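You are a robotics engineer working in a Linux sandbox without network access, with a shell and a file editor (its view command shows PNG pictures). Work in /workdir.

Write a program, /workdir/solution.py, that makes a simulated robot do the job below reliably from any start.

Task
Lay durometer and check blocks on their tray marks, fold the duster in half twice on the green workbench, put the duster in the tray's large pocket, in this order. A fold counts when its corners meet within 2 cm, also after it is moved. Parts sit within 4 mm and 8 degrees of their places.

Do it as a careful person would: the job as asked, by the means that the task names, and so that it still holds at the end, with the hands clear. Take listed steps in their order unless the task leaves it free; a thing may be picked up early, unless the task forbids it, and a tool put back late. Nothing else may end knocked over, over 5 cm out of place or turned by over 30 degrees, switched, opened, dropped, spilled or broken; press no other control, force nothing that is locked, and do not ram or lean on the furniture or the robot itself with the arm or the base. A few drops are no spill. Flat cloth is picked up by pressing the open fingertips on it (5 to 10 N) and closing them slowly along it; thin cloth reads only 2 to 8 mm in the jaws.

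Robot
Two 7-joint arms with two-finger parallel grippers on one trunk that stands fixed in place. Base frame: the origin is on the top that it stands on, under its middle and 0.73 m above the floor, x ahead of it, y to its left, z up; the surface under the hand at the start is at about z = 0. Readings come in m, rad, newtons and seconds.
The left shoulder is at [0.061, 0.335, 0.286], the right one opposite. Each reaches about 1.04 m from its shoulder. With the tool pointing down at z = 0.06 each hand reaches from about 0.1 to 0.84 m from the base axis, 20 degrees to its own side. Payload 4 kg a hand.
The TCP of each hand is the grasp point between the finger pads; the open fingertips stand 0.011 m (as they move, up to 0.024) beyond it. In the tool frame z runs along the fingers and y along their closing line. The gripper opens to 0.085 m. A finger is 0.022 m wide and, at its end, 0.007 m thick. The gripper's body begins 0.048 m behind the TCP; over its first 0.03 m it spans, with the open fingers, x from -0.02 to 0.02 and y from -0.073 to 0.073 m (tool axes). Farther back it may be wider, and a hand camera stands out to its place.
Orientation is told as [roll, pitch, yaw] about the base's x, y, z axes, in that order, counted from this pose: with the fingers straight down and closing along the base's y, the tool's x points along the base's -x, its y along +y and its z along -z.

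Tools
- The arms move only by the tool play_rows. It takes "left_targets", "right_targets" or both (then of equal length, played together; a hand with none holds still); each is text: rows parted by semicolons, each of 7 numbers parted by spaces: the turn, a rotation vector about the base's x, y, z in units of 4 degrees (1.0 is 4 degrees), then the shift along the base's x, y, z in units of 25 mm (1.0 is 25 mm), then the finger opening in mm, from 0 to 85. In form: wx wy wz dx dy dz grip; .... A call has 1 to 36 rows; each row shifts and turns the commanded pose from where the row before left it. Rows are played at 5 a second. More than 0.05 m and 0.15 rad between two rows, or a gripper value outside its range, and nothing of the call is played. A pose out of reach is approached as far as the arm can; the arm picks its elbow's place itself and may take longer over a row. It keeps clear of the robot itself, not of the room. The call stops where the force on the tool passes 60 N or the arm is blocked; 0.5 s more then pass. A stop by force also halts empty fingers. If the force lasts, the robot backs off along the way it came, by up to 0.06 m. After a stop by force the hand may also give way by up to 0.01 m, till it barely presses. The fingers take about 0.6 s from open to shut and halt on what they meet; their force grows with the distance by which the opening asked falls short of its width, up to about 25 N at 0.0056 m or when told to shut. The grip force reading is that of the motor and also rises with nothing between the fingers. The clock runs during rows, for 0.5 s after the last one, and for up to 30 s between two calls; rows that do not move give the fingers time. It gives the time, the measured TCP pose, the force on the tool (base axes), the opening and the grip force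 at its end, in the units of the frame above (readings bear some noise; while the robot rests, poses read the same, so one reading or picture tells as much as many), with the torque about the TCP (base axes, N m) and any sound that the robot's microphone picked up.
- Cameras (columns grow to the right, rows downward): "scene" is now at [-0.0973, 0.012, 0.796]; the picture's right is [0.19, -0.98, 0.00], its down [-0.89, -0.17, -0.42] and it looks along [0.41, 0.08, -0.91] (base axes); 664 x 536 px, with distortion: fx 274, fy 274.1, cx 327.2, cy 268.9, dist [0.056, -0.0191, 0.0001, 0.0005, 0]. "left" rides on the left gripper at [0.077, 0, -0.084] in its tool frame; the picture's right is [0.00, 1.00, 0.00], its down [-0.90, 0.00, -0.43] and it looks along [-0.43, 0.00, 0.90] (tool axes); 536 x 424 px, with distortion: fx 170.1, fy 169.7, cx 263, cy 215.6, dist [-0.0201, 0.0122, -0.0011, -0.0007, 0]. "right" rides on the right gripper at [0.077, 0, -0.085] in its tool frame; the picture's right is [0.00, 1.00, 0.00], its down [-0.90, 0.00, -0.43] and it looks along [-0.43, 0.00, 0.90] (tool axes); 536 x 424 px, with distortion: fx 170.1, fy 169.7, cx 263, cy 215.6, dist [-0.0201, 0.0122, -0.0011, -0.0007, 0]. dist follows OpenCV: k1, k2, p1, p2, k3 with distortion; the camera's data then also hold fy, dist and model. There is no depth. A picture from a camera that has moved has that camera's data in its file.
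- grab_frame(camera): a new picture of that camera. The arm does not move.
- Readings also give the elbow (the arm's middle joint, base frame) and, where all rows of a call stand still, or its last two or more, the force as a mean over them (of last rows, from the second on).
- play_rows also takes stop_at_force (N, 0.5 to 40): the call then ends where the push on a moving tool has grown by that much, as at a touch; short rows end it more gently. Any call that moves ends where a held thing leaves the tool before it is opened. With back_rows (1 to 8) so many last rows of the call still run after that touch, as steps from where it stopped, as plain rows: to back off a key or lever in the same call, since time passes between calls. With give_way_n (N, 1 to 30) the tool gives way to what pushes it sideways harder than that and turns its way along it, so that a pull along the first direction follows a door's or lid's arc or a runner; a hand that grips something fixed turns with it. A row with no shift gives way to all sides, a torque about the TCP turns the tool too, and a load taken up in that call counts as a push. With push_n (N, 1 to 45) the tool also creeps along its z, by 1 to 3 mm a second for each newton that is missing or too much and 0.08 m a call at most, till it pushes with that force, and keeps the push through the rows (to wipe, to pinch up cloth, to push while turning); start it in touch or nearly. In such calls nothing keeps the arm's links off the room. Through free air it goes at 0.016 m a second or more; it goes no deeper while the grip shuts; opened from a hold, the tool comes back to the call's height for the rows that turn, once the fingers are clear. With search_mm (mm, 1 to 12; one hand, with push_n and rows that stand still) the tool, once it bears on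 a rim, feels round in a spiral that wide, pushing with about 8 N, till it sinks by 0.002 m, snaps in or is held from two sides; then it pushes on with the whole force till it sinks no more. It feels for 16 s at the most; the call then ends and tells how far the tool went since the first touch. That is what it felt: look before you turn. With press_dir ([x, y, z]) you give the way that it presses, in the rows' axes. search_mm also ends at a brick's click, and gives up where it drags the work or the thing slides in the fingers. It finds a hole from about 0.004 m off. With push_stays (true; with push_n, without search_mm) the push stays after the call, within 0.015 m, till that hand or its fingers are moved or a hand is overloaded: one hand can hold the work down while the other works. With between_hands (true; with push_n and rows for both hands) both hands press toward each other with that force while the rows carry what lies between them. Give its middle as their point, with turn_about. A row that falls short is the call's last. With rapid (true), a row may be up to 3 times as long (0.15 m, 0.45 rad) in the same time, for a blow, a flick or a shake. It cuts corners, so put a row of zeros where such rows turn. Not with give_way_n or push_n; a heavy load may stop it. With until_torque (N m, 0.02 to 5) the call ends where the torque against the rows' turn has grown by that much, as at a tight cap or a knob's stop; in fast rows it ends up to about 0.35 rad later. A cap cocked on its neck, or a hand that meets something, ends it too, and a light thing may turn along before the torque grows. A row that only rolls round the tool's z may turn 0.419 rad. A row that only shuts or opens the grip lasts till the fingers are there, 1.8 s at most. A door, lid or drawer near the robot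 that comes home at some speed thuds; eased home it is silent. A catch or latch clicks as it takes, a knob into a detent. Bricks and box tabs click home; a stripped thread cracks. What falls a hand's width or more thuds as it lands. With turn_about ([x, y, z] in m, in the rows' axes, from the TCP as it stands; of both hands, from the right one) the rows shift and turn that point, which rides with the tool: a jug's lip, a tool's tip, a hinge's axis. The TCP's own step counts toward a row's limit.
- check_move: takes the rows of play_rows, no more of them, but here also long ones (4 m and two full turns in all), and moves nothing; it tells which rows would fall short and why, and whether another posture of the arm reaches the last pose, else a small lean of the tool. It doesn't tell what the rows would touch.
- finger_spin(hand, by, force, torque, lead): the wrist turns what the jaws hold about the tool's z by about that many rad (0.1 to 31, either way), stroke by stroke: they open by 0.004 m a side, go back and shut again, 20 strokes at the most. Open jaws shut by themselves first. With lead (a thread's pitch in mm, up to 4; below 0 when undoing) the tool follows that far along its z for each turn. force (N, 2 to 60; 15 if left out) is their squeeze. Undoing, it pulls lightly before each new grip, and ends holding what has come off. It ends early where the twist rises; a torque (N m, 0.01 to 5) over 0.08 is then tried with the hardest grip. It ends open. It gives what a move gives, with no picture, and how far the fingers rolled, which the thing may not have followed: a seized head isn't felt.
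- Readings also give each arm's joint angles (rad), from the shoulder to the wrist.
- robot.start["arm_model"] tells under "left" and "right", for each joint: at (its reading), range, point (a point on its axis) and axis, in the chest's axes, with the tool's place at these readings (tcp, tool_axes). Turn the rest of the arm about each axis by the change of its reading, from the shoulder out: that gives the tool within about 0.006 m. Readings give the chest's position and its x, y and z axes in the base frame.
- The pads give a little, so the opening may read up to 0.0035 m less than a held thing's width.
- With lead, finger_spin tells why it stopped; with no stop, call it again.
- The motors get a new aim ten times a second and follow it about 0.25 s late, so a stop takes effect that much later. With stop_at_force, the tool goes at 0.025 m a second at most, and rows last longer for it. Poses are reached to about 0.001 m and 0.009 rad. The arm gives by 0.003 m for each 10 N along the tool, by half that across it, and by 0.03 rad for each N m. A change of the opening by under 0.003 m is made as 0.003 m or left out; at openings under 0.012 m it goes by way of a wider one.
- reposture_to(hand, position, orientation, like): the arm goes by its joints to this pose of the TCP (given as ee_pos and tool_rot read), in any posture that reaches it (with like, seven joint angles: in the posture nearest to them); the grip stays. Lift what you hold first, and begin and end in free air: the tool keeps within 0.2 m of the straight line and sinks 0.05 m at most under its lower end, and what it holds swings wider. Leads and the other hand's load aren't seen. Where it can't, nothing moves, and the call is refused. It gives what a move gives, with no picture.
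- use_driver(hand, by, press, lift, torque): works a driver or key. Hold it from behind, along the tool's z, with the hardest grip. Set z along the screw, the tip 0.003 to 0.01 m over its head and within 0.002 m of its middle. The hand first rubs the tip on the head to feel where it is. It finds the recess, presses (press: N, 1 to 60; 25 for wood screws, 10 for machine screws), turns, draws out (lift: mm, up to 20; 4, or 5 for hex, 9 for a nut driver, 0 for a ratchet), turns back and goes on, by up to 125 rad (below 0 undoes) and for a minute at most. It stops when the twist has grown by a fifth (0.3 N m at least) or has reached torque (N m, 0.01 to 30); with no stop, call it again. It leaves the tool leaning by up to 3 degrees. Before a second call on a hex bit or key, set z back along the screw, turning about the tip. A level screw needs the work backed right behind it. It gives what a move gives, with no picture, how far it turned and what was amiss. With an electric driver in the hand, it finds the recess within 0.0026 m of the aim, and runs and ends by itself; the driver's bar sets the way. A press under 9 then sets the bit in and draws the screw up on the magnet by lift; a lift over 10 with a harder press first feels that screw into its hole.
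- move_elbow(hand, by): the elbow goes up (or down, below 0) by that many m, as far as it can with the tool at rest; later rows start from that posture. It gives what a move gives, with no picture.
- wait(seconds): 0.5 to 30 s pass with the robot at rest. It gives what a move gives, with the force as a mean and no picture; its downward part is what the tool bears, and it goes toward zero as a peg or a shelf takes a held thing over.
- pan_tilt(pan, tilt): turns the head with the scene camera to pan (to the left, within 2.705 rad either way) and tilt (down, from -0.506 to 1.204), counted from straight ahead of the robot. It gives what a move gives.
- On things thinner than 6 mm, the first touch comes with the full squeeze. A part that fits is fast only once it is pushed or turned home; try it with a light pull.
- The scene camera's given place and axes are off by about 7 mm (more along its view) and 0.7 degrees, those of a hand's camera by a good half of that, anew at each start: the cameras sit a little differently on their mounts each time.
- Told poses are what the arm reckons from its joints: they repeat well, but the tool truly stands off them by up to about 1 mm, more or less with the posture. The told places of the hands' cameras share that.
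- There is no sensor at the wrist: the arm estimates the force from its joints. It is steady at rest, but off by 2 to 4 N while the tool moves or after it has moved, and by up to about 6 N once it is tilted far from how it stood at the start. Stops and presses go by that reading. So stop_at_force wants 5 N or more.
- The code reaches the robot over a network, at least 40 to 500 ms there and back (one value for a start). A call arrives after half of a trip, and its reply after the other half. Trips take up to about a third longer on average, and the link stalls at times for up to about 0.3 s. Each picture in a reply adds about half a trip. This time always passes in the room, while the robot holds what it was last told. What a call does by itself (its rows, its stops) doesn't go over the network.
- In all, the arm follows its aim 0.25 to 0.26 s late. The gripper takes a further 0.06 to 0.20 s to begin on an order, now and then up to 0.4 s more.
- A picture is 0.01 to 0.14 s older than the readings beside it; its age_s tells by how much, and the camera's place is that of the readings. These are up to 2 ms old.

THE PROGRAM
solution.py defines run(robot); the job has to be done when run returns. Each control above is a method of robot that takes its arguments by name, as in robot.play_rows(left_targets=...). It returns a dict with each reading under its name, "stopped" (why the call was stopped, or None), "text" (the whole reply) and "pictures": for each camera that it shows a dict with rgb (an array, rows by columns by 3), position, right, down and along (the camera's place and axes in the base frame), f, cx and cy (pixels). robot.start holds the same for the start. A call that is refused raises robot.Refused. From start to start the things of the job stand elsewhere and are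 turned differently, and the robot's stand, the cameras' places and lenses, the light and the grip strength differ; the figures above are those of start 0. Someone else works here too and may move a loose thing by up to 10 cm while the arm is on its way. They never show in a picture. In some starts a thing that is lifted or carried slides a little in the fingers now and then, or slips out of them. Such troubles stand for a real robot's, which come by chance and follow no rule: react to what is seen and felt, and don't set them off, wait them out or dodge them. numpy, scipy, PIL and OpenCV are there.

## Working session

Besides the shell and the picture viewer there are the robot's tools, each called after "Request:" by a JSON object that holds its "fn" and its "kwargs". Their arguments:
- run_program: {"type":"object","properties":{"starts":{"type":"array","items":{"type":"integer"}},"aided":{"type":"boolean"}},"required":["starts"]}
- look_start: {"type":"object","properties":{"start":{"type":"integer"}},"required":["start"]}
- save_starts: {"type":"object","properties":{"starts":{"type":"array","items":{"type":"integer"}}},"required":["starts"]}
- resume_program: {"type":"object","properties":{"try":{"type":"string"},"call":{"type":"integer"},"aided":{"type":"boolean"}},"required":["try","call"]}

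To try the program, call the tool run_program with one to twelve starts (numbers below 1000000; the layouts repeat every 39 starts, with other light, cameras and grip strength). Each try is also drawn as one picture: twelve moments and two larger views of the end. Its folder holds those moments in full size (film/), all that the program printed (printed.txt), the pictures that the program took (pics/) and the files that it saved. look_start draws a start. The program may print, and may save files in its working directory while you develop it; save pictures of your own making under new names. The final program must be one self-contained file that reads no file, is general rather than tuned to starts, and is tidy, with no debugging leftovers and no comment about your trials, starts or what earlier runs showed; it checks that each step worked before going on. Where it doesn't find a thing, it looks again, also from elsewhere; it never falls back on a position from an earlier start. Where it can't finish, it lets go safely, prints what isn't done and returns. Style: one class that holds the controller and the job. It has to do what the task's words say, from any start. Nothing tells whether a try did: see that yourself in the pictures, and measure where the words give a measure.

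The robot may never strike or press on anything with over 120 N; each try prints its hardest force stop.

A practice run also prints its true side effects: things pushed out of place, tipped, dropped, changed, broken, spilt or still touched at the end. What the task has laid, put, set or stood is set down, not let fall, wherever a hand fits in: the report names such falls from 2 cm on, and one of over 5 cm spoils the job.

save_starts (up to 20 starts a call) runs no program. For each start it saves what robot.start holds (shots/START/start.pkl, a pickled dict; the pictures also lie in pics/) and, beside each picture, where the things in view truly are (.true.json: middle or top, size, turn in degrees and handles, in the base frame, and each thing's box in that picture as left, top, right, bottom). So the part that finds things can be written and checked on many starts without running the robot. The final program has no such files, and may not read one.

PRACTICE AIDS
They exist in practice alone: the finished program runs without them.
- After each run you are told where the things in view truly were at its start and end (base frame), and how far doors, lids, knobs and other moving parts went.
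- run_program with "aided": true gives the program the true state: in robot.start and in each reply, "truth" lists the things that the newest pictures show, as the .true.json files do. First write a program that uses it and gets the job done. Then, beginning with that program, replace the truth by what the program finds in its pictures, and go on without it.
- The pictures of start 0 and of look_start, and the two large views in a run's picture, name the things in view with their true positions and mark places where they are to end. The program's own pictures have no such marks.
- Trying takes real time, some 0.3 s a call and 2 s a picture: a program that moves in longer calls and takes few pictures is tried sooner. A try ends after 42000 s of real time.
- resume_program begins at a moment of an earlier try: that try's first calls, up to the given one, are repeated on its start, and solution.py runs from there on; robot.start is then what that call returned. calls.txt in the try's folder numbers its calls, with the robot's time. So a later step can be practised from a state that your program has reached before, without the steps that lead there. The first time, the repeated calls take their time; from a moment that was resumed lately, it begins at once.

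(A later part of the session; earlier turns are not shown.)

```bash
cd /workdir; ls; wc -l src/*; cat src/a_head.py
```

```text
dev
pics
runs
shots
solution.py
src
start0
v
  350 src/a_head.py
  161 src/c_motion.py
  312 src/d_vision.py
  333 src/e_parts.py
  194 src/f_cloth.py
  122 src/g_unfold.py
  180 src/h_fold.py
   37 src/i_job.py
 1689 total
"""Lays the durometer and the check blocks on their marks, folds the duster twice and puts it into the tray's pocket.

Pictures are redrawn as maps of a level plane, in which things are measured. The parts go to their marks with the left
hand; the right one brings those that lie too far away. The duster is drawn out by its corners. For each fold it is slid
until two corners hang over the bench's far edge, where the fingers can take them by their faces without creasing them.
"""
import math
from collections import namedtuple

import cv2
import numpy as np
from scipy.optimize import least_squares
from scipy.spatial.transform import Rotation

PI = math.pi
HANDS = ("left", "right")
SENSE = {"left": 1, "right": -1}
DOWN = np.diag([-1.0, 1.0, -1.0])
UP = np.array([0.0, 0.0, 1.0])
LEVEL = np.zeros(2)

# The robot
SHOULDER = {"left": np.array([0.061, 0.335, 0.286]), "right": np.array([0.061, -0.335, 0.286])}
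POSTS = np.array([[0.0, 0.0], [0.061, 0.335], [0.061, -0.335]])
UPPER_ARM, FOREARM, TOOL = 0.421, 0.314, 0.31
FINGERTIP = np.array([0.011, 0.007])
CAMERA_OFFSET = 0.077
CRUISE, CARRY, STEEPEST = 0.11, 0.042, 0.87
PARKING = {"left": np.array([0.42, 0.44, 0.22]), "right": np.array([0.33, -0.60, 0.22])}

# The parts. Their own x runs along the label or from the dial to the foot; the jaws close across it.
# A block that has tumbled falls onto its next face once it is tipped by a certain angle. Of a part that leans on
# something only the rough place is known.
Shape = namedtuple("Shape", "length width height grip_along grip_height radius tipping")
BLOCK = Shape(0.030, 0.030, 0.020, 0.0, 0.0095, 0.022, 0.0)
ON_SIDE, UPSIDE_DOWN = BLOCK._replace(length=0.020, height=0.030, tipping=0.87), BLOCK._replace(tipping=1.25)
SHAPES = {"durometer": Shape(0.103, 0.026, 0.024, 0.011, 0.004, 0.057, 0.0), "yellow": BLOCK, "red": BLOCK, "blue": BLOCK}
BLOCKS = ("yellow", "red", "blue")
ASKEW = {"durometer": Shape(0.103, 0.026, 0.04, 0.0, 0.004, 0.07, 0.0),
         **dict.fromkeys(BLOCKS, Shape(0.036, 0.036, 0.04, 0.0, 0.004, 0.03, 0.0))}
DIAL_RADIUS, DIAL_OFFSET = 0.023, 0.0265

# The tray. Its x runs along the row of marks and its y from the marks to the pocket.
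TRAY_HALF = np.array([0.125, 0.155])
POCKET_FLOOR, RECESS_FLOOR, FOAM, RIM = 0.008, 0.011, 0.017, 0.03
MARKS = {"durometer": (-0.055, -0.107), "yellow": (0.020, -0.107), "red": (0.0585, -0.107), "blue": (0.097, -0.107)}
POCKET, POCKET_HALF = np.array([0.0, 0.043]), np.array([0.117, 0.104])

# The duster. To be spread it is held by a pleat, which the jaws gather from an opening (mm): NIP as a rule, TOP for
# the upper of two layers. To be folded it is slid so far that it overhangs the bench, and clamped by its faces: the
# fingers come in from its sides, at a SLANT from the vertical, with a CLEARANCE from the bench, and take a BITE of it.
# The hem of a single layer droops, so it overhangs less, and by another length at each attempt.
SIDE = 0.33
NIP, TOP = 52.0, 40.0
STROKES = ((0.062, 14.0, 85.0, 0.035), (0.04, 31.0, 58.0, 0.0))
OVERHANG, CLEARANCE, BITE = 0.026, 0.015, 0.024
HEM_OVERHANGS = (0.0195, 0.0165, 0.0225)
SLANT, SPLAY = 1.05, 0.1
FAR_LEFT, NEAR_LEFT, NEAR_RIGHT, FAR_RIGHT = range(4)

# Ranges of hue, saturation and value in pictures balanced so that the bench has BENCH_RGB.
BENCH_RGB = np.array([0.53, 0.59, 0.43])
COLOURS = {
    "green": ((62, 115), (0.13, 0.50), (0.20, 2.0)),
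    "orange": ((17, 37), (0.62, 1.0), (0.12, 2.0)),
    "yellow": ((40, 76), (0.55, 1.0), (0.22, 2.0)),
    "red": ((-15, 18), (0.50, 1.0), (0.12, 2.0)),
    "blue": ((190, 240), (0.25, 1.0), (0.10, 2.0)),
    "teal": ((124, 190), (0.15, 1.0), (0.10, 0.6)),
    "white": ((-60, 300), (0.0, 0.33), (0.55, 2.0)),
    "dark": ((-60, 300), (0.0, 1.0), (0.0, 0.40)),
}

View = namedtuple("View", "rgb place axes lens")
Plan = namedtuple("Plan", "grid rgb hsv seen step")
Place = namedtuple("Place", "point angle base shape", defaults=[None])
Grasp = namedtuple("Grasp", "hand yaw pitch width final")
Hold = namedtuple("Hold", "hand name shape width pitch offset turn")
Corner = namedtuple("Corner", "tip inward angle blunt")
Pinch = namedtuple("Pinch", "anchor outward yaw opening heel", defaults=[0.0])
Clamp = namedtuple("Clamp", "y span")
Sheet = namedtuple("Sheet", "edge middle half angle corners")


def wrap(angle, period=2 * PI):
    return (angle + period / 2) % period - period / 2


def unit(vector):
    vector = np.asarray(vector, float)
    return vector / max(np.linalg.norm(vector), 1e-9)


def distance(a, b):
    return np.linalg.norm(np.asarray(a)[..., :2] - np.asarray(b)[..., :2], axis=-1)


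def heading(vector):
    return math.atan2(vector[1], vector[0])


def towards(angle):
    return np.array([math.cos(angle), math.sin(angle)])


def normal(vector):
    return np.array([-vector[1], vector[0]])


def frame(angle):
    """Rows: the two level axes of something that is turned by this angle."""
    return np.array([towards(angle), normal(towards(angle))])


def at(point, z):
    return np.array([point[0], point[1], z])


def outside(points, corners):
    """About how far the points lie outside the convex hull of the corners; below 0 inside."""
    corners = np.asarray(corners)
    hull = corners[cv2.convexHull(corners.astype(np.float32), returnPoints=False)[:, 0]]
    sides = np.roll(hull, -1, axis=0) - hull
    normals = np.stack([sides[:, 1], -sides[:, 0]], 1) / np.maximum(np.linalg.norm(sides, axis=1), 1e-9)[:, None]
    return (np.asarray(points)[..., :2] @ normals.T - (hull * normals).sum(1)).max(-1)


def rectangle(centre, half, angle):
    return centre + (np.array([[1, 1], [-1, 1], [-1, -1], [1, -1]]) * half) @ frame(angle)


def tip_depth(opening):
    """How far the fingertips stand beyond the TCP at this opening (mm)."""
    return 0.024 - 0.013 * (opening / 85.0) ** 2.3


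def attitude(yaw, tilt):
    """Tool axes for a turn about the vertical followed by a lean (a level rotation vector)."""
    return (Rotation.from_rotvec([tilt[0], tilt[1], 0]) * Rotation.from_rotvec([0, 0, yaw])).as_matrix() @ DOWN


def way(position=None, yaw=None, grip=None, tilt=None):
    """A waypoint. What is left out stays as it is; the lean is then the least that reaches."""
    return position, yaw, grip, tilt


def project(view, points):
    """The pixels at which points of the base frame appear."""
    local = (points - view.place) @ view.axes.T
    depth = np.maximum(local[..., 2], 1e-3)
    x, y = np.clip(local[..., 0] / depth, -2.5, 2.5), np.clip(local[..., 1] / depth, -2.5, 2.5)
    fx, fy, cx, cy, k1, k2, p1, p2, k3 = view.lens
    r2 = x * x + y * y
    radial = 1 + r2 * (k1 + r2 * (k2 + r2 * k3))
    pixels = np.stack([fx * (x * radial + 2 * p1 * x * y + p2 * (r2 + 2 * x * x)) + cx,
                       fy * (y * radial + 2 * p2 * x * y + p1 * (r2 + 2 * y * y)) + cy], -1)
    return np.where((r2 < 3.6)[..., None], pixels, -1.0)


def along_ray(view, points, z_from, z_to):
    """Where the lines of sight through points at one height pass another height."""
    return view.place[:2] + (points - view.place[:2]) * (view.place[2] - z_to) / (view.place[2] - z_from)


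def plan_view(view, centre, half, z, step):
    """The picture redrawn as a map of the level plane at height z."""
    half = np.broadcast_to(half, 2)
    xs, ys = (centre[k] + np.arange(-half[k], half[k], step) for k in (0, 1))
    grid = np.stack(np.meshgrid(xs, ys, indexing="ij"), -1)
    pixels = project(view, np.dstack([grid, np.full(grid.shape[:2], z)])).astype(np.float32)
    rgb = cv2.remap(view.rgb, pixels, None, cv2.INTER_LINEAR)
    hsv = cv2.cvtColor(rgb, cv2.COLOR_RGB2HSV)
    hsv[..., 0] = (hsv[..., 0] + 60) % 360 - 60
    seen = ((pixels > 1) & (pixels < np.array(view.rgb.shape[1::-1]) - 2)).all(-1)
    return Plan(grid, rgb, hsv, seen, step)


def coloured(plan, *colours):
    mask = np.zeros_like(plan.seen)
    for colour in colours:
        low, high = np.array(COLOURS[colour]).T
        mask |= ((plan.hsv >= low) & (plan.hsv <= high)).all(-1)
    return mask & plan.seen


def grown(plan, mask, by):
    """The mask widened by a length, or narrowed if that is below 0."""
    size = 2 * max(1, round(abs(by) / plan.step)) + 1
    kernel = cv2.getStructuringElement(cv2.MORPH_ELLIPSE, (size, size))
    return (cv2.dilate if by > 0 else cv2.erode)(mask.astype(np.uint8), kernel) > 0


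def opened(plan, mask, by):
    return grown(plan, grown(plan, mask, -by), by)


def closed(plan, mask, by):
    return grown(plan, grown(plan, mask, by), -by)


def patches(plan, mask, least, most=np.inf):
    """The connected patches of a mask whose area lies between the limits, holes filled, largest first."""
    contours = cv2.findContours(mask.astype(np.uint8), cv2.RETR_EXTERNAL, cv2.CHAIN_APPROX_NONE)[0]
    areas = [(cv2.contourArea(contour) + len(contour) / 2) * plan.step ** 2 for contour in contours]
    return [cv2.drawContours(np.zeros(mask.shape, np.uint8), contours, int(k), 1, -1) > 0
            for k in np.argsort(areas)[::-1] if least <= areas[k] <= most]


def contour(plan, patch):
    """The points along the patch's edge, in order."""
    longest = max(cv2.findContours(patch.astype(np.uint8), cv2.RETR_EXTERNAL, cv2.CHAIN_APPROX_NONE)[0], key=len)
    return plan.grid[longest[:, 0, 1], longest[:, 0, 0]]


def rim(plan, patch):
    return patch & ~grown(plan, patch, -plan.step)


def share_around(plan, patch, mask, near=0.003, far=0.010):
    """Which share of the patch's surroundings the mask covers."""
    return mask[grown(plan, patch, far) & ~grown(plan, patch, near)].mean()


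def main_axis(points, weights=None):
    return np.linalg.eigh(np.cov(points.T, aweights=weights))[1][:, 1]


def share(edge):
    """Which share of the spread duster's area an outline encloses."""
    return cv2.contourArea(edge.astype(np.float32)) / SIDE ** 2


def sheet_of(edge):
    """The rectangle that fits an outline best. Its corners run from far left by near left to far right."""
    middle, sides, degrees = cv2.minAreaRect(edge.astype(np.float32))
    quarters = round(degrees / 90)
    fit = least_squares(lambda x: outside(edge, rectangle(x[:2], x[2:4], x[4])),
                        [*middle, *np.roll(sides, quarters) / 2, math.radians(degrees - 90 * quarters)],
                        x_scale=[1, 1, 1, 1, 6], loss="cauchy", f_scale=0.002).x
    middle, half, angle = fit[:2], fit[2:4], fit[4]
    return Sheet(edge, middle, half, angle, [Corner(tip, towards(angle + (2 * k - 3) * PI / 4), PI / 2, distance(edge, tip).min())
                                             for k, tip in enumerate(rectangle(middle, half, angle))])


def tip_of(points, inward):
    """The middle of the points that lie least far in this direction."""
    tip = points[points @ inward < (points @ inward).min() + 0.002].mean(0)
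    return tip - inward * (tip @ inward - (points @ inward).min())


def is_pointed(edge, tip):
    """Whether the outline runs out in a point here, which it doesn't where a corner is tucked under."""
    run = np.roll(edge, -distance(edge, tip).argmin(), axis=0)
    first, second = (unit(side[np.argmax(distance(side, run[0]) > 0.02)] - run[0]) for side in (run, run[::-1]))
    return first @ second > -0.55


def corner_of(edge, guess, inward, reach=0.06):
    """The corner of an outline near the guess, with the angle of its flanks and how far the tip falls short of their crossing."""
    near = np.flatnonzero(distance(edge, guess) < reach)
    if len(near) == 0:
        return None
    for _ in range(3):
        index = near[(edge[near] @ inward).argmin()]
        flanks = []
        for sense in (1, -1):
            run = np.roll(edge, -index, axis=0)[::sense]
            lengths = np.maximum.accumulate(distance(run, edge[index]))
            flank = run[(lengths > 0.022) & (lengths < 0.075)]
            if len(flank) < 5:
                return None
            axis = main_axis(flank)
            flanks.append((flank.mean(0), axis * np.sign(axis @ (flank.mean(0) - edge[index]))))
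        (first, along_first), (second, along_second) = flanks
        inward = unit(along_first + along_second)
    tip = tip_of(edge[near], inward)
    crossing = first + along_first * np.linalg.lstsq(np.array([along_first, -along_second]).T, second - first, rcond=None)[0][0]
    return Corner(tip, inward, math.acos(np.clip(along_first @ along_second, -1, 1)), distance(tip, crossing))


def sharp_corners(edge):
    """The square and pointed corners of an outline."""
    polygon = cv2.approxPolyDP(edge.astype(np.float32), 0.006, True)[:, 0]
    corners = []
    for before, point, after in zip(np.roll(polygon, 1, axis=0), polygon, np.roll(polygon, -1, axis=0)):
        inward = unit(unit(before - point) + unit(after - point))
        corner = corner_of(edge, point, inward, 0.02) if inward @ (edge.mean(0) - point) > 0 else None
        if corner and is_sharp(corner, 2.0) and all(distance(corner.tip, other.tip) > 0.03 for other in corners):
            corners.append(corner)
    return corners


def is_sharp(corner, slack=1.0):
    return abs(corner.angle - PI / 2) < 0.2 * slack and corner.blunt < 0.007 * slack


def far_corners(sheet):
    """The far corners of a duster that lies spread and about square to the bench. None if it doesn't."""
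    corners = dict(zip(HANDS, sheet.corners[::3]))
    spread = share(sheet.edge) > 0.8 and abs(sheet.angle) < 0.3 and 2 * sheet.half[1] > SIDE - 0.018
    return corners if spread and all(corner.blunt < 0.04 for corner in corners.values()) else None


def flat_tips(edge, guesses, slack):
    """The tips of the two corners, if they lie flat and with a straight side between them."""
    corners = {hand: corner_of(edge, guess.tip, guess.inward) for hand, guess in guesses.items()}
    if all(corner and is_sharp(corner, 1.5 * slack) and corner.blunt + guesses[hand].blunt < 0.018 * slack
           for hand, corner in corners.items()):
        tips = {hand: corner.tip for hand, corner in corners.items()}
        return tips if distance(*tips.values()) > SIDE - 0.018 else None
    return None


def creasing(view, edge, z, tips):
    """How far the darkest line inside an outline near these tips, of a wrinkle or of a layer's edge, stands out from the grain."""
    plan = plan_view(view, edge.mean(0), np.ptp(edge, axis=0) / 2 + 0.02, z, 0.001)
    shade, inside, lines = np.log(plan.rgb[..., 1] + 0.01), outside(plan.grid, edge) < -0.011, []
    shade = np.minimum(shade, np.percentile(shade[inside], 70))
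    for angle in np.arange(0, PI, PI / 12):
        along, across = np.tensordot(frame(angle), np.mgrid[-16:17, -16:17], 1)
        bands = [np.exp(-(along / 9) ** 2 - ((across - aside) / 1.6) ** 2) for aside in (-5, 0, 5)]
        before, line, after = (cv2.filter2D(shade, -1, band / band.sum()) for band in bands)
        lines.append(np.minimum(before, after) - line)
    lines, near = np.max(lines, axis=0), np.min([distance(plan.grid, tip) for tip in tips], axis=0) < 0.09
    return lines[inside & near].max() / max(np.percentile(lines[inside], 90), 0.018)


def straight_sides(edge):
    """Pairs of corners with a straight edge between them, of which one is pointed, and that edge's length."""
    steps, sides = np.arange(0.01, SIDE, 0.01), []
    for corner in sharp_corners(edge):
        for sense in (1, -1):
            flank = towards(heading(corner.inward) + sense * corner.angle / 2)
            for reach in (0.14, 0.22):
                flank = unit(edge[distance(edge, corner.tip + reach * flank).argmin()] - corner.tip)
            gaps = distance((corner.tip + steps[:, None] * flank)[:, None], edge).min(1)
            length = steps[np.argmax(np.append(gaps[:-1] > 0.012, True))]
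            inward, end = towards(heading(flank) - sense * 3 * PI / 4), corner.tip + SIDE * flank
            tip = edge[distance(edge, end).argmin()]
            sides.append((corner, Corner(tip, inward, PI / 2, distance(tip, end)), length))
    return sides


class Setback(Exception):
    """A step did not work out as it should."""


TROUBLES = (Setback, ValueError, IndexError, cv2.error)
```

```bash
cd /workdir; cat src/h_fold.py; cat src/i_job.py
```

```text
    # --------------------------------------------------------------- folding

    def slide(self, spots, *stations):
        """Presses on the duster at the spots and takes it along. A station tells their middle and how far it has turned."""
        middle, opening = np.mean(list(spots.values()), axis=0), 70.0 / len(spots)

        def pins(centre, turn):
            return {hand: Pinch(centre + (spot - middle) @ frame(turn), LEVEL, PI + turn - stations[-1][1] / len(spots), opening)
                    for hand, spot in spots.items()}

        first = pins(middle, 0.0)
        self.travel({**self.parking("left"), **{hand: self.jaws(hand, pin, opening, 0.045) for hand, pin in first.items()}})
        heights = self.press(first, 0.025)
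        path = [(pins(*station), 0.002) for station in stations] + [(pins(*stations[-1]), lift) for lift in (0.003, 0.012, 0.05)]
        self.move({hand: [self.jaws(hand, pin[hand], opening, heights[hand] + lift) for pin, lift in path] for hand in spots},
                  step=0.02, pressing=True)

    def shift_sheet(self, tips, beyond):
        """Slides the spread duster until its far corners are so far beyond the bench's far edge."""
        across = tips["left"] - tips["right"]
        middle = (tips["left"] + tips["right"]) / 2 + 0.06 * normal(unit(across))
        self.slide({hand: middle + SENSE[hand] * 0.35 * across for hand in HANDS},
                   (np.array([self.far_edge + beyond - 0.06, self.workplace()]), PI / 2 - heading(across)))

    def turn_strip(self, strip):
        """Turns the strip by a quarter, so that its right end hangs over the bench's edge."""
        aside, beyond = (strip.half[1] - 0.06) * normal(towards(strip.angle)), OVERHANG - strip.half[1]
        path = [(-0.18, 0.3), (-0.2, 0.65), (-0.205, 1.0), (-0.19, 1.3), (-0.17, PI / 2), (beyond, PI / 2)]
        self.slide({hand: strip.middle + SENSE[hand] * aside for hand in HANDS},
                   *[(np.array([self.far_edge + ahead, self.workplace()]), turn - strip.angle) for ahead, turn in path])

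    def turn_packet(self, packet):
        """Turns the folded duster by a quarter, so that its loose corners hang over the bench's edge."""
        self.slide({"right": packet.middle}, *[(np.array([self.far_edge + ahead, self.workplace()]), -PI / 2 - packet.angle)
                                               for ahead in (-0.15, OVERHANG - packet.half[1])])

    def sideways(self, hand, tip, slant, roll=0.0, splay=None, opening=0.0):
        """The waypoint of a hand that points in from its own side, with its lower fingertip here. It splays so as to reach."""
        for swing in sorted(SPLAY + np.linspace(-0.6, 0.6, 13), key=lambda angle: abs(angle - SPLAY)) if splay is None else [splay]:
            tilt, yaw = -slant * normal(towards(-SENSE[hand] * (PI / 2 + swing))), PI - SENSE[hand] * (swing + roll)
            axes = attitude(yaw, tilt)
            position = tip + axes[:, 1] * np.sign(axes[2, 1]) * opening / 2000 - axes[:, 2] * tip_depth(opening)
            if self.strain(hand, position, tilt) == 0:
                break
        return way(position, yaw, opening, tilt)

    def overhang(self, hand, guess):
        """Where the duster's side runs over the bench's far edge."""
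        edge = self.outline(self.look(hand), guess, 0.12, 0.001)
        side = np.median([SENSE[hand] * (SENSE[hand] * edge[np.abs(edge[:, 0] - self.far_edge + inside) < 0.002, 1]).max()
                          for inside in np.arange(0.002, 0.019, 0.004)])
        if not 0.008 < edge[np.abs(edge[:, 1] - side) < 0.035, 0].max() - self.far_edge < 0.042:
            raise Setback("its corner does not hang over the bench's edge")
        return side

    def scoop(self, sides, path, **options):
        """Moves the hands beside the bench's edge.

        The path tells how far they are out from it and in from the duster's sides, how high and how open.
        """
        x = self.far_edge + CLEARANCE
        self.move({hand: [self.sideways(hand, np.array([x + out, side - SENSE[hand] * inside, z]), SLANT, 0.0, SPLAY, opening)
                          for out, inside, z, opening in path] for hand, side in sides.items()}, **options)

    def clamp(self, width, sweeps=(0.0, 0.0)):
        """Takes the two corners that hang over the bench's far edge by their faces.

        Fingers that sweep outwards as they rise straighten a drooping hem, which they would else tuck under.
        """
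        inside = BITE * math.sin(SLANT)
        for sweep in sweeps:
            under = [(0.0, -0.03, 0.05, 70.0), (0.0, -0.02, -0.038 - sweep, 70.0), (0.0, inside + 3 * sweep, -0.038 - sweep, 70.0),
                     (0.0, inside + 3 * sweep, -0.036, 70.0), (sweep, inside, -0.014, 60.0), (sweep, inside, -0.004, 44.0)]
            shut = [(0.0, inside, -0.002, 28.0), (0.0, inside, -0.001, 14.0), (0.0, BITE, 0.0, 0.0)]
            self.travel({hand: self.viewpoint(hand, point, 0.09, PI)
                         for hand, point in self.abreast(self.far_edge + 0.09, self.workplace(), max(width, 0.2)).items()})
            guesses = self.abreast(self.far_edge, self.workplace(), width)
            sides = {hand: self.overhang(hand, guess) for hand, guess in guesses.items()}
            span = sides["left"] - sides["right"]
            if abs(span - width) > 0.025:
                raise Setback("its corners do not lie flat at the bench's edge")
            self.scoop(sides, under + shut, step=[0.045, 0.03, 0.02] + [0.007] * 6, hold=2)
            if all(self.has_cloth(hand) for hand in HANDS):
                return Clamp(sides["left"] - span / 2, span - 2 * BITE - 0.003)
            self.scoop(sides, under[::-1], step=0.02)
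        raise Setback("its corners were not caught")

    def clamped(self, points, height, *stance):
        return {hand: self.sideways(hand, at(point, height), *stance) for hand, point in points.items()}

    def lead(self, clamp, *stations, **options):
        """Takes the clamped corners along. A station tells their place beyond the bench's edge, their height and the stance."""
        self.convey(*[self.clamped(self.abreast(self.far_edge + ahead, clamp.y, clamp.span), *rest) for ahead, *rest in stations],
                    pressing=True, **options)

    def lower_corners(self, clamp, ahead, forward, curl=None):
        """The tips of the corners that lie about so far from the bench's edge and point this way, or None if they aren't flat.

        A single layer's corner may curl back from its hem by so much. It stretches somewhat when something is laid on it.
        """
        width, tips = clamp.span + 2 * BITE, {}
        for hand, guess in self.abreast(self.far_edge + ahead, clamp.y, width).items():
            edge, outward = self.outline(self.look(hand), guess, 0.12, 0.001), np.array([forward, SENSE[hand]])
            tips[hand] = tip = tip_of(edge[distance(edge, guess) < 0.065], -unit(outward))
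            if curl:
                short = edge[distance(edge, tip) < 0.075, 0].max() - tip[0]
                if short > curl or not is_pointed(edge, tip):
                    return None
                tips[hand] = tip + outward * short / 2
        return tips if abs(distance(*tips.values()) - width) < 0.025 else None

    def lay_on(self, clamp, tips, excess, height, stance, opening):
        """Sets the clamped corners, which reach so far ahead of the fingers, down on these places, and draws the fingers out."""
        points = {hand: tip - (excess, SENSE[hand] * BITE) for hand, tip in tips.items()}
        middle = (points["left"] + points["right"]) / 2
        reach = min(distance(*points.values()), clamp.span) / 2
        points = {hand: middle + reach * unit(point - middle) for hand, point in points.items()}
        short = {hand: point - (math.copysign(0.012, excess), 0.0) for hand, point in points.items()}
        self.convey(self.clamped(short, height + 0.03, *stance), self.clamped(points, height, *stance), step=0.015, pressing=True)
        outward = {hand: towards(SENSE[hand] * (PI / 2 - stance[2])) for hand in HANDS}
        self.move({hand: [self.sideways(hand, at(point + out * outward[hand], height + rise), *stance, opening)
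                          for out, rise in ((0.0, 0.0), (0.0, 0.0), (0.015, 0.004), (0.03, 0.012), (0.04, 0.06))]
                   for hand, point in points.items()}, step=0.012, pressing=True)

    def fold_sheet(self, curl):
        """Hangs the duster up by its far corners, draws its lower half in over the bench's edge and lays the rest back on it.

        If the lower corners curl too much, the rest is laid towards the robot instead, so that they can be smoothed.
        """
        clamp = self.clamp(SIDE, (0.005, 0.002))
        self.lead(clamp, (0.018, 0.04, SLANT, 0.3, SPLAY))
        self.lead(clamp, (0.025, 0.2, SLANT, 1.0), (0.04, 0.345, SLANT, 1.2), hold=2)
        self.lead(clamp, (0.04, 0.25, SLANT, 1.3), (-0.08, 0.175, SLANT, 1.3), (-0.255, 0.155, SLANT, 1.3))
        self.lead(clamp, (-0.19, 0.145, SLANT, 1.1), (-0.13, 0.085, SLANT, 0.5), step=0.025)
        tips = self.lower_corners(clamp, -0.04, 1, curl)
        if tips is None:
            self.lead(clamp, (-0.2, 0.14, SLANT, 1.3), (-0.28, 0.09, 0.9, 2.0, 0.5))
            self.lay_on(clamp, self.abreast(self.far_edge - 0.34, clamp.y, SIDE), -0.005, 0.015, (0.8, 2.3, 0.6), 30.0)
            raise Setback("its lower corners do not lie flat")
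        self.lay_on(clamp, tips, 0.002, 0.01, (0.8, 0.0, SPLAY), 16.0)

    def fold_strip(self):
        """Lays the strip's far end over onto its near end."""
        clamp = self.clamp(SIDE / 2)
        self.lead(clamp, (-0.005, 0.035, SLANT, 0.3, SPLAY), (-0.067, 0.088, SLANT, 0.8, 0.2), (-0.137, 0.13, SLANT, 1.3, 0.3),
                  (-0.197, 0.115, 0.95, 1.8, 0.4), (-0.242, 0.08, 0.8, 2.1, 0.5), step=0.025)
        tips = self.lower_corners(clamp, OVERHANG - SIDE, -1)
        if tips is None:
            raise Setback("its near end does not lie flat")
        self.lay_on(clamp, tips, -0.011, 0.011, (0.65, 2.4, 0.5), 30.0)

    def checked(self, view, edge, z, length, loose):
        """The loose corners of a folded duster meet only if it has the right size, fills it and shows no creases near them."""
        sheet = sheet_of(edge)
        if (np.abs(2 * sheet.half - (SIDE / 2, length)).max() > 0.013 or max(corner.blunt for corner in sheet.corners) > 0.022
                or creasing(view, edge, z, [sheet.corners[k].tip for k in loose]) > 5.5):
            raise Setback("its corners do not meet")
        return sheet

    def folded(self, inside, length, height, loose):
        """The folded duster that lies about so far from the bench's edge, as seen from this height."""
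        near = np.array([self.far_edge - inside, self.workplace()])
        view = self.look_at("right", near, height, PI, 0.057)
        return self.checked(view, self.outline(view, near, 0.32, 0.0015), 0.001, length, loose)

    def lift_in(self):
        """Hangs the folded duster up by its far corners and lays it into the pocket."""
        clamp, pocket = self.clamp(SIDE / 2), self.in_tray(POCKET)
        self.lead(clamp, (0.018, 0.04, SLANT, 0.3, SPLAY), (-0.04, 0.2, 0.8, 1.1))
        clamp, ahead = clamp._replace(y=pocket[1]), pocket[0] - self.far_edge
        self.lead(clamp, (ahead - 0.095, 0.22, 0.8, 1.2), hold=2)
        self.lead(clamp, (ahead - 0.105, 0.18, 0.8, 1.2), (ahead - 0.025, 0.1, 0.7, 0.7), step=0.025)
        tips = self.abreast(pocket[0] + SIDE / 4, pocket[1], SIDE / 2)
        self.lay_on(clamp, tips, 0.018, POCKET_FLOOR + 0.012, (0.55, 0.0, SPLAY), 24.0)
        view = self.look_at("left", pocket, 0.2, ahead=0.06)
        edge = self.outline_in_tray(view)
        if edge is None or outside(edge, self.pocket_outline()).max() > 0.005:
            raise Setback("it does not lie in the pocket")
        self.checked(view, edge, 0.015, SIDE / 2, [FAR_LEFT])

    # --------------------------------------------------------------- the job

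    def put_away(self):
        self.find_far_edge()
        for attempt, overhang in enumerate(3 * HEM_OVERHANGS):
            tips = self.spread_out()
            try:
                self.shift_sheet(tips, overhang)
                self.fold_sheet(0.012 + 0.002 * attempt)
                self.turn_strip(self.folded(0.12, SIDE, 0.2, [FAR_LEFT, FAR_RIGHT]))
                self.fold_strip()
                self.find_tray_by_parts()
                self.turn_packet(self.folded(0.22, SIDE / 2, 0.15, [NEAR_LEFT]))
                return self.lift_in()
            except TROUBLES as setback:
                print("duster: %s" % setback)
                self.put_down()
        raise Setback("its folds did not come out right")

    def run(self):
        steps = [(self.survey, "finding the things"), (self.lay_parts, "laying the parts on their marks"),
                 (self.put_away, "folding the duster and putting it into the pocket")]
        try:
            while steps:
                steps[0][0]()
                steps.pop(0)
        except (*TROUBLES, self.robot.Refused) as setback:
            print("Not done: %s (%s)" % ("; ".join(words for _, words in steps), setback))
            if any(self.has_cloth(hand) for hand in HANDS) and not self.hold:
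                self.put_down()
            self.recover()
        self.travel(self.parking(*HANDS))


def run(robot):
    Job(robot).run()
```

```bash
cd /workdir; cat src/f_cloth.py; cat src/g_unfold.py
```

```text
    # ----------------------------------------------------- seeing the duster

    def outline(self, view, near, reach, step):
        """The points along the edge of the duster, as far as it shows on the bench, in order."""
        plan = plan_view(view, near, reach, 0.001, step)
        tray = np.vstack([self.tray_outline(), along_ray(view, self.tray_outline(), RIM, 0.0)])
        red, green, blue = np.moveaxis(plan.rgb, -1, 0)
        cloth = ((green < 0.78 * red) & (red > 0.12) | (blue < 0.6 * green) & (red > 0.5)) & plan.seen
        cloth &= (outside(plan.grid, tray) > 4 * step) & (outside(plan.grid, self.bench) < 0.1)
        orange = coloured(plan, "orange", "yellow")
        for patch in patches(plan, opened(plan, cloth, step), 0.001):
            if orange[patch].mean() > 0.5:
                return contour(plan, patch)
        raise Setback("it is not in sight")

    def outline_in_tray(self, view):
        """The outline of the duster where it lies on the tray's wood, which is less pure in colour. None if it doesn't."""
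        plan = plan_view(view, self.in_tray(POCKET), 0.2, 0.015, 0.0015)
        red, green, blue = np.moveaxis(cv2.blur(plan.rgb, (3, 3)), -1, 0)
        cloth = opened(plan, (blue < 0.32 * red) & (green < 0.78 * red) & (red > 0.5), 0.003)
        for patch in patches(plan, opened(plan, closed(plan, cloth, 0.006), 0.009), 0.004):
            if outside(plan.grid[patch], self.pocket_outline()).min() < -0.06:
                return contour(plan, patch)
        return None

    def whole_outline(self):
        return self.outline(self.look("scene"), (0.35, self.bench[:, 1].mean()), (0.36, 0.62), 0.003)

    def sheet(self, near, height=0.29):
        """The duster as the right hand sees it from above."""
        for _ in range(3):
            edge = self.outline(self.look_at("right", near, height, PI, 0.057), near, 0.32, 0.0015)
            middle = (edge.min(0) + edge.max(0)) / 2
            if distance(middle, near) < 0.04:
                break
            near = middle
        return sheet_of(edge)

    def locate(self):
        self.travel(self.parking(*HANDS))
        edge = self.outline_in_tray(self.look("scene"))
        if edge is not None:
            self.fetch(edge)
        return self.sheet(self.whole_outline().mean(0))

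    def corner_yaw(self, hand, corner):
        return self.yaw_for(hand, corner.tip, heading(corner.inward) + (PI if hand == "right" else -PI) / 2, 2 * PI)

    def examine(self, guesses):
        """Looks at a corner from right above it with each of the hands."""
        corners = {}
        for _ in range(3):
            self.travel({hand: self.viewpoint(hand, guess.tip, 0.1, self.corner_yaw(hand, guess))
                         for hand, guess in guesses.items()})
            for hand, guess in guesses.items():
                corner = corner_of(self.outline(self.look(hand), guess.tip, 0.15, 0.001), guess.tip, guess.inward)
                if corner is None:
                    raise Setback("its corner is not where it was expected")
                corners[hand] = corner if corner.inward @ guess.inward > 0.85 else corner._replace(inward=guess.inward)
            guesses = {hand: corners[hand] for hand, guess in guesses.items() if distance(corners[hand].tip, guess.tip) > 0.035}
            if not guesses:
                return corners
        raise Setback("it does not lie still")

    # --------------------------------------------------- fingers on the cloth

    def jaws(self, hand, pinch, opening, height):
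        """The waypoint with the fingertips at this height and the inner finger on its anchor, towards which the hand heels."""
        tilt = self.lean(hand, at(pinch.anchor + pinch.outward * pinch.opening / 4000, 0.02), normal(towards(pinch.yaw)))
        tilt = tilt - pinch.heel * normal(pinch.outward)
        axes = attitude(pinch.yaw, tilt)
        height += self.support(pinch.anchor) + np.abs(axes[2, :2]) @ (FINGERTIP + (0.0, opening / 2000))
        tips = at(pinch.anchor + pinch.outward * opening / 2000, height)
        return way(tips - axes[:, 2] * tip_depth(opening), pinch.yaw, opening, tilt)

    def press(self, pinches, above, start=None):
        """Sets the fingertips on the cloth, and tells the heights to aim at for a steady pressure."""
        self.move({hand: [self.jaws(hand, pinch, pinch.opening if start is None else start, height)
                          for height in (above, min(above, 0.01), -0.001)]
                   for hand, pinch in pinches.items()}, step=[0.045, 0.03, 0.006], hold=1)
        if self.state["stopped"] or any(distance(self.position(hand), self.aim[hand]) > 0.008 for hand in pinches):
            raise Setback("the fingers did not get onto it")
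        return {hand: self.position(hand)[2] - self.aim[hand][2] - 0.004 for hand in pinches}

    def gather(self, pinches, heights):
        """Closes the pressing fingers, so that a pleat rises between them."""
        self.move({hand: [self.jaws(hand, pinch, opening, heights[hand]) for opening in np.linspace(pinch.opening, 14, 8)]
                   + [self.jaws(hand, pinch, 0, heights[hand] + 0.001)] for hand, pinch in pinches.items()}, pressing=True, hold=2)

    def has_cloth(self, hand):
        return self.grip[hand] == 0 and self.width(hand) > 0.0007

    def check_cloth(self, *hands):
        if not all(self.has_cloth(hand) for hand in hands):
            raise Setback("it is not in the fingers")

    def take_corners(self, guesses, doubled=False):
        """Pinches a corner with each of the hands, and again where the hold is thin or takes both layers of a doubled duster."""
        styles = dict.fromkeys(guesses, (0.056, NIP))
        for last in (False, True):
            pinches = {hand: Pinch(corner.tip + styles[hand][0] * corner.inward, -corner.inward,
                                   self.corner_yaw(hand, corner), styles[hand][1])
                       for hand, corner in self.examine({hand: guesses[hand] for hand in styles}).items()}
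            self.gather(pinches, self.press(pinches, 0.04))
            styles = {hand: (0.064, NIP) for hand in pinches if self.width(hand) < 0.0013}
            styles.update({hand: (0.059, TOP) for hand in pinches if doubled and self.width(hand) > 0.0023})
            if last or not styles:
                break
            self.spread({hand: pinches[hand] for hand in styles})
        self.check_cloth(*guesses)

    def spread(self, pinches, above=0.002, start=0.0):
        """Opens the fingers while they press on the cloth, which smooths the pleat between them, and lifts them."""
        heights = self.press(pinches, above, start)
        count = round(max(pinch.opening - start for pinch in pinches.values()) / 6)
        self.move({hand: [self.jaws(hand, pinch, opening, heights[hand])
                          for opening in np.linspace(max(start, 14), pinch.opening, count)]
                   for hand, pinch in pinches.items()}, pressing=True, hold=2)
        for _ in range(2):
            if self.move({hand: [self.jaws(hand, pinch, pinch.opening, height) for height in (0.012, 0.06)]
                          for hand, pinch in pinches.items()}):
                break

    def smooth(self, guesses, depth, start, opening, heel):
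        """The inner fingers hold the duster so far inside the corners, while the outer ones stroke it towards the tips."""
        self.spread({hand: Pinch(corner.tip + depth * corner.inward, -corner.inward, self.corner_yaw(hand, corner), opening, heel)
                     for hand, corner in self.examine(guesses).items()}, 0.04, start)

    def unhand(self, *hands, opening=22.0):
        """Opens the fingers where they are and lifts them off."""
        poses = {hand: self.pose(hand) for hand in hands}
        self.move({hand: [way(grip=opening)] + [way(pose[:3] + rise * UP, tilt=pose[4:]) for rise in (0.003, 0.015, 0.07)]
                   for hand, pose in poses.items()}, step=0.03)

    def fingertips(self, hand):
        pose = self.pose(hand)
        return pose[:3] + attitude(pose[3], pose[4:])[:, 2] * tip_depth(1000 * self.width(hand))

    def held(self, points, height, yaws=None):
        """Waypoints for hands that hold the cloth, with the fingertips over these points."""
        goals = {}
        for hand, point in points.items():
            tilt = self.lean(hand, at(point, height + tip_depth(0)))
            goals[hand] = way(at(point, height) - attitude(0.0, tilt)[:, 2] * tip_depth(0), yaws and yaws[hand], None, tilt)
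        return goals

    def convey(self, *stations, step=0.035, **options):
        """Takes the cloth through the stations, and checks that it is still held."""
        self.move({hand: [station[hand] for station in stations] for hand in stations[0]}, step=step, **options)
        if self.state["stopped"]:
            raise Setback("the hands were stopped")
        self.check_cloth(*stations[0])

    def abreast(self, x, y, span):
        return {"left": np.array([x, y + span / 2]), "right": np.array([x, y - span / 2])}

    def span(self):
        return distance(self.fingertips("left"), self.fingertips("right"))

    def tauten(self, most):
        """Draws the hands apart until the cloth between them is taut, and tells at what distance it just hangs slack."""
        apart = at(unit((self.position("left") - self.position("right"))[:2]), 0.0) * (most - self.span()) / 2
        self.move({hand: way(self.position(hand) + SENSE[hand] * apart, tilt=self.pose(hand)[4:]) for hand in HANDS},
                  step=0.0025, stop_at_force=6)
        self.check_cloth(*HANDS)
        return self.span() - 0.006

    def hang(self, y, span, height, yaws=None):
        """Lifts the duster clear of the bench, with the hands side by side."""
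        self.convey(self.held({hand: self.fingertips(hand)[:2] for hand in HANDS}, 0.06),
                    self.held(self.abreast(0.42, y, span), height, yaws))

    def over_edge(self, y, span, length):
        """Stations that draw the hanging duster in over the bench's far edge, so that no corner tucks itself under."""
        return [self.held(self.abreast(self.far_edge + ahead, y, span), height)
                for ahead, height in ((0.04, length + 0.05), (0.04, 0.8 * length - 0.01), (-0.08, 0.55 * length))]

    def put_down(self):
        """Lays whatever the hands still hold of the duster on the bench, and frees them."""
        holders = [hand for hand in HANDS if self.has_cloth(hand)]
        idle = [hand for hand in HANDS if hand not in holders]
        if idle:
            self.unhand(*idle, opening=50.0)
            self.travel(self.parking(*idle))
        if holders:
            points = self.abreast(0.32, self.workplace(), min(self.span() - 0.02, 0.24) if len(holders) == 2 else 0.0)
            points = {hand: points[hand] for hand in holders}
            height = max(self.fingertips(hand)[2] for hand in holders) + 0.05
            stations = [self.held({hand: point + (ahead, 0.0) for hand, point in points.items()}, z)
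                        for ahead, z in ((0.08, height), (0.0, 0.02))]
            self.move({hand: [way(self.position(hand) + 0.05 * UP, tilt=self.pose(hand)[4:])]
                       + [station[hand] for station in stations] for hand in holders}, step=0.035)
            self.unhand(*holders, opening=50.0)

    # ------------------------------------------------------------- unfolding

    def workplace(self):
        """The line beside the tray along which the duster is spread and folded."""
        return min(self.tray_side() - 0.215, -0.03)

    def bother(self, hand, spot):
        """How hard it is for the hand to pinch here; from 1 on it can't."""
        return (30 * self.strain(hand, at(spot, 0.02), LEVEL) + (distance(spot, POSTS[0]) < 0.16) + (spot[0] > self.far_edge - 0.04)
                + (outside(spot, self.tray_outline()) < 0.045))

    def fetch(self, edge):
        """Lifts the duster out of the tray's pocket and lays it on the bench."""
        spots = (edge + edge.mean(0)) / 2
        spot = spots[distance(spots, self.in_tray(POCKET)).argmin()]
        pinches = {"left": Pinch(spot, LEVEL, self.yaw_for("left", spot, PI), NIP)}
        self.travel({"left": self.jaws("left", pinches["left"], NIP, 0.1)})
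        self.gather(pinches, self.press(pinches, 0.07))
        self.convey(self.held({"left": spot}, 0.3))
        self.put_down()
        self.travel(self.parking("left"))

    def trail(self, edge, liking):
        """The right hand drags the heap out by the point of its edge that is liked best. Gives the corner that trails."""
        inwards = np.array([unit(edge.mean(0) - point) for point in edge])
        spots = edge + 0.025 * inwards
        best = np.argmax([like - self.bother("right", spot) for like, spot in zip(liking, spots)])
        pinches = {"right": Pinch(spots[best], LEVEL, self.yaw_for("right", spots[best], heading(inwards[best]) + PI / 2), NIP)}
        self.travel({"right": self.jaws("right", pinches["right"], NIP, 0.1), **self.parking("left")})
        self.gather(pinches, self.press(pinches, 0.07))
        start = np.array([0.36, min(self.tray_side() + 0.02, 0.12)])
        end = np.array([0.36, max(start[1] - 0.5, -0.42)])
        yaw = {"right": self.yaw_for("right", start, PI, 2 * PI)}
        self.convey(self.held({"right": spots[best]}, 0.12), self.held({"right": start}, 0.46, yaw), hold=3)
        self.convey(self.held({"right": (start + end) / 2}, 0.25), self.held({"right": end}, 0.02))
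        edge = self.whole_outline()
        tip = edge[distance(edge, end).argmax()]
        return Corner(tip, unit(end - tip), 0.0, 0.0)

    def draw_out(self, edge):
        """Drags the heap out, if need be again by its end, until it is long enough for two hands."""
        liking = distance(edge, edge.mean(0))
        for _ in range(3):
            end = self.trail(edge, liking)
            if distance(end.tip, self.fingertips("right")) > 0.275:
                return end
            self.unhand("right", opening=50.0)
            edge = self.sheet(end.tip + 0.1 * end.inward, 0.22).edge
            liking = -distance(edge, end.tip)
        raise Setback("it does not draw out")

    def drape(self, end):
        """The left hand takes the trailing corner too, and both lay the duster out. The right one takes the next corner."""
        self.take_corners({"left": end})
        left = np.array([min(self.far_edge - 0.31, 0.25), min(self.tray_side() - 0.07, 0.06)])
        self.hang(left[1] - 0.15, self.span() - 0.01, 0.34)
        span = self.tauten(0.43) - 0.004
        lag = min(0.31 - left[0], span / 2)
        line = unit((lag, -math.sqrt(span ** 2 - lag ** 2)))
        self.convey(*self.over_edge(left[1] - span / 2, span, 0.26), self.held({"left": left, "right": left + span * line}, 0.02))
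        self.unhand("right", opening=40.0)
        near = left + 0.18 * (line + normal(line))
        self.travel({"right": self.viewpoint("right", near, 0.22, PI, 0.057)})
        edge = self.outline(self.look("right"), near, 0.3, 0.0015)
        apex = edge[(edge @ normal(line) - (distance(edge, left) > SIDE - 0.01)).argmax()]
        if distance(apex, left) < 0.2:
            raise Setback("no other corner shows")
        self.take_corners({"right": Corner(apex, -normal(line), 0.0, 0.0)}, doubled=span > 0.355)

    def lay_flat(self, span=None):
        """The hands hold two corners of a side. They hang the duster up and lay it down towards the robot."""
        y, near = self.workplace(), min(self.far_edge - 0.33, 0.25)
        self.hang(y, span or 0.2, 0.35, {hand: self.yaw_for(hand, (0.35, y), SENSE[hand] * PI / 4, 2 * PI) for hand in HANDS})
        span = span or self.tauten(0.256)
        self.convey(*self.over_edge(y, span, SIDE - 0.035), self.held(self.abreast(near + 0.06, y, span), 0.04),
                    self.held(self.abreast(near, y, span), 0.015))
        self.unhand(*HANDS, opening=30.0)
        return self.sheet(np.array([near + SIDE / 2 - 0.035, y]))

    def best_side(self, edge):
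        """The two corners by which the duster is best taken next, if any show."""
        options = []
        for first, second, length in straight_sides(edge):
            corners = dict(zip(HANDS, (first, second) if normal(second.tip - first.tip) @ first.inward < 0 else (second, first)))
            cost = 10 * second.blunt + 3 * (SIDE - length)
            for hand, corner in corners.items():
                twist = abs(self.corner_yaw(hand, corner) - self.easy_yaw(hand, corner.tip))
                cost += 2 * self.bother(hand, corner.tip + 0.04 * corner.inward) + 0.1 * twist + (twist > 2.2)
            options.append((cost + 2 * (corners["left"].tip[1] < corners["right"].tip[1]), corners))
        cost, corners = min(options, key=lambda option: option[0], default=(np.inf, None))
        return corners if cost < 1.4 else None

    def spread_out(self):
        """Gets the duster to lie spread and square to the bench, and gives the tips of its far corners."""
        sheet, turns, strokes = None, 0, 0
        for _ in range(24):
            try:
                sheet = sheet or self.locate()
                far = far_corners(sheet)
                tips = far and flat_tips(sheet.edge, far, 1 + 0.2 * strokes)
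                corners = self.best_side(sheet.edge) if share(sheet.edge) > 0.42 + 0.12 * min(turns, 3) else None
                if far and sheet.edge[:, 0].max() > self.far_edge - 0.003:
                    self.shift_sheet({hand: corner.tip for hand, corner in far.items()}, -0.03)
                    sheet = self.sheet(sheet.middle)
                elif tips:
                    return tips
                elif far and strokes < len(STROKES):
                    self.smooth(far, *STROKES[strokes])
                    sheet, strokes = self.sheet(sheet.middle), strokes + 1
                elif corners:
                    self.take_corners(corners, doubled=share(sheet.edge) < 0.6)
                    span = min(self.span() - 0.003, 0.25) if self.span() > 0.24 else None
                    sheet, turns, strokes = self.lay_flat(span), turns + 1, 0
                else:
                    self.drape(self.draw_out(sheet.edge))
                    sheet, turns, strokes = self.lay_flat(), 0, 0
            except TROUBLES as setback:
                print("duster: %s" % setback)
                self.put_down()
                sheet = None
        raise Setback("the duster is not spread out")
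```

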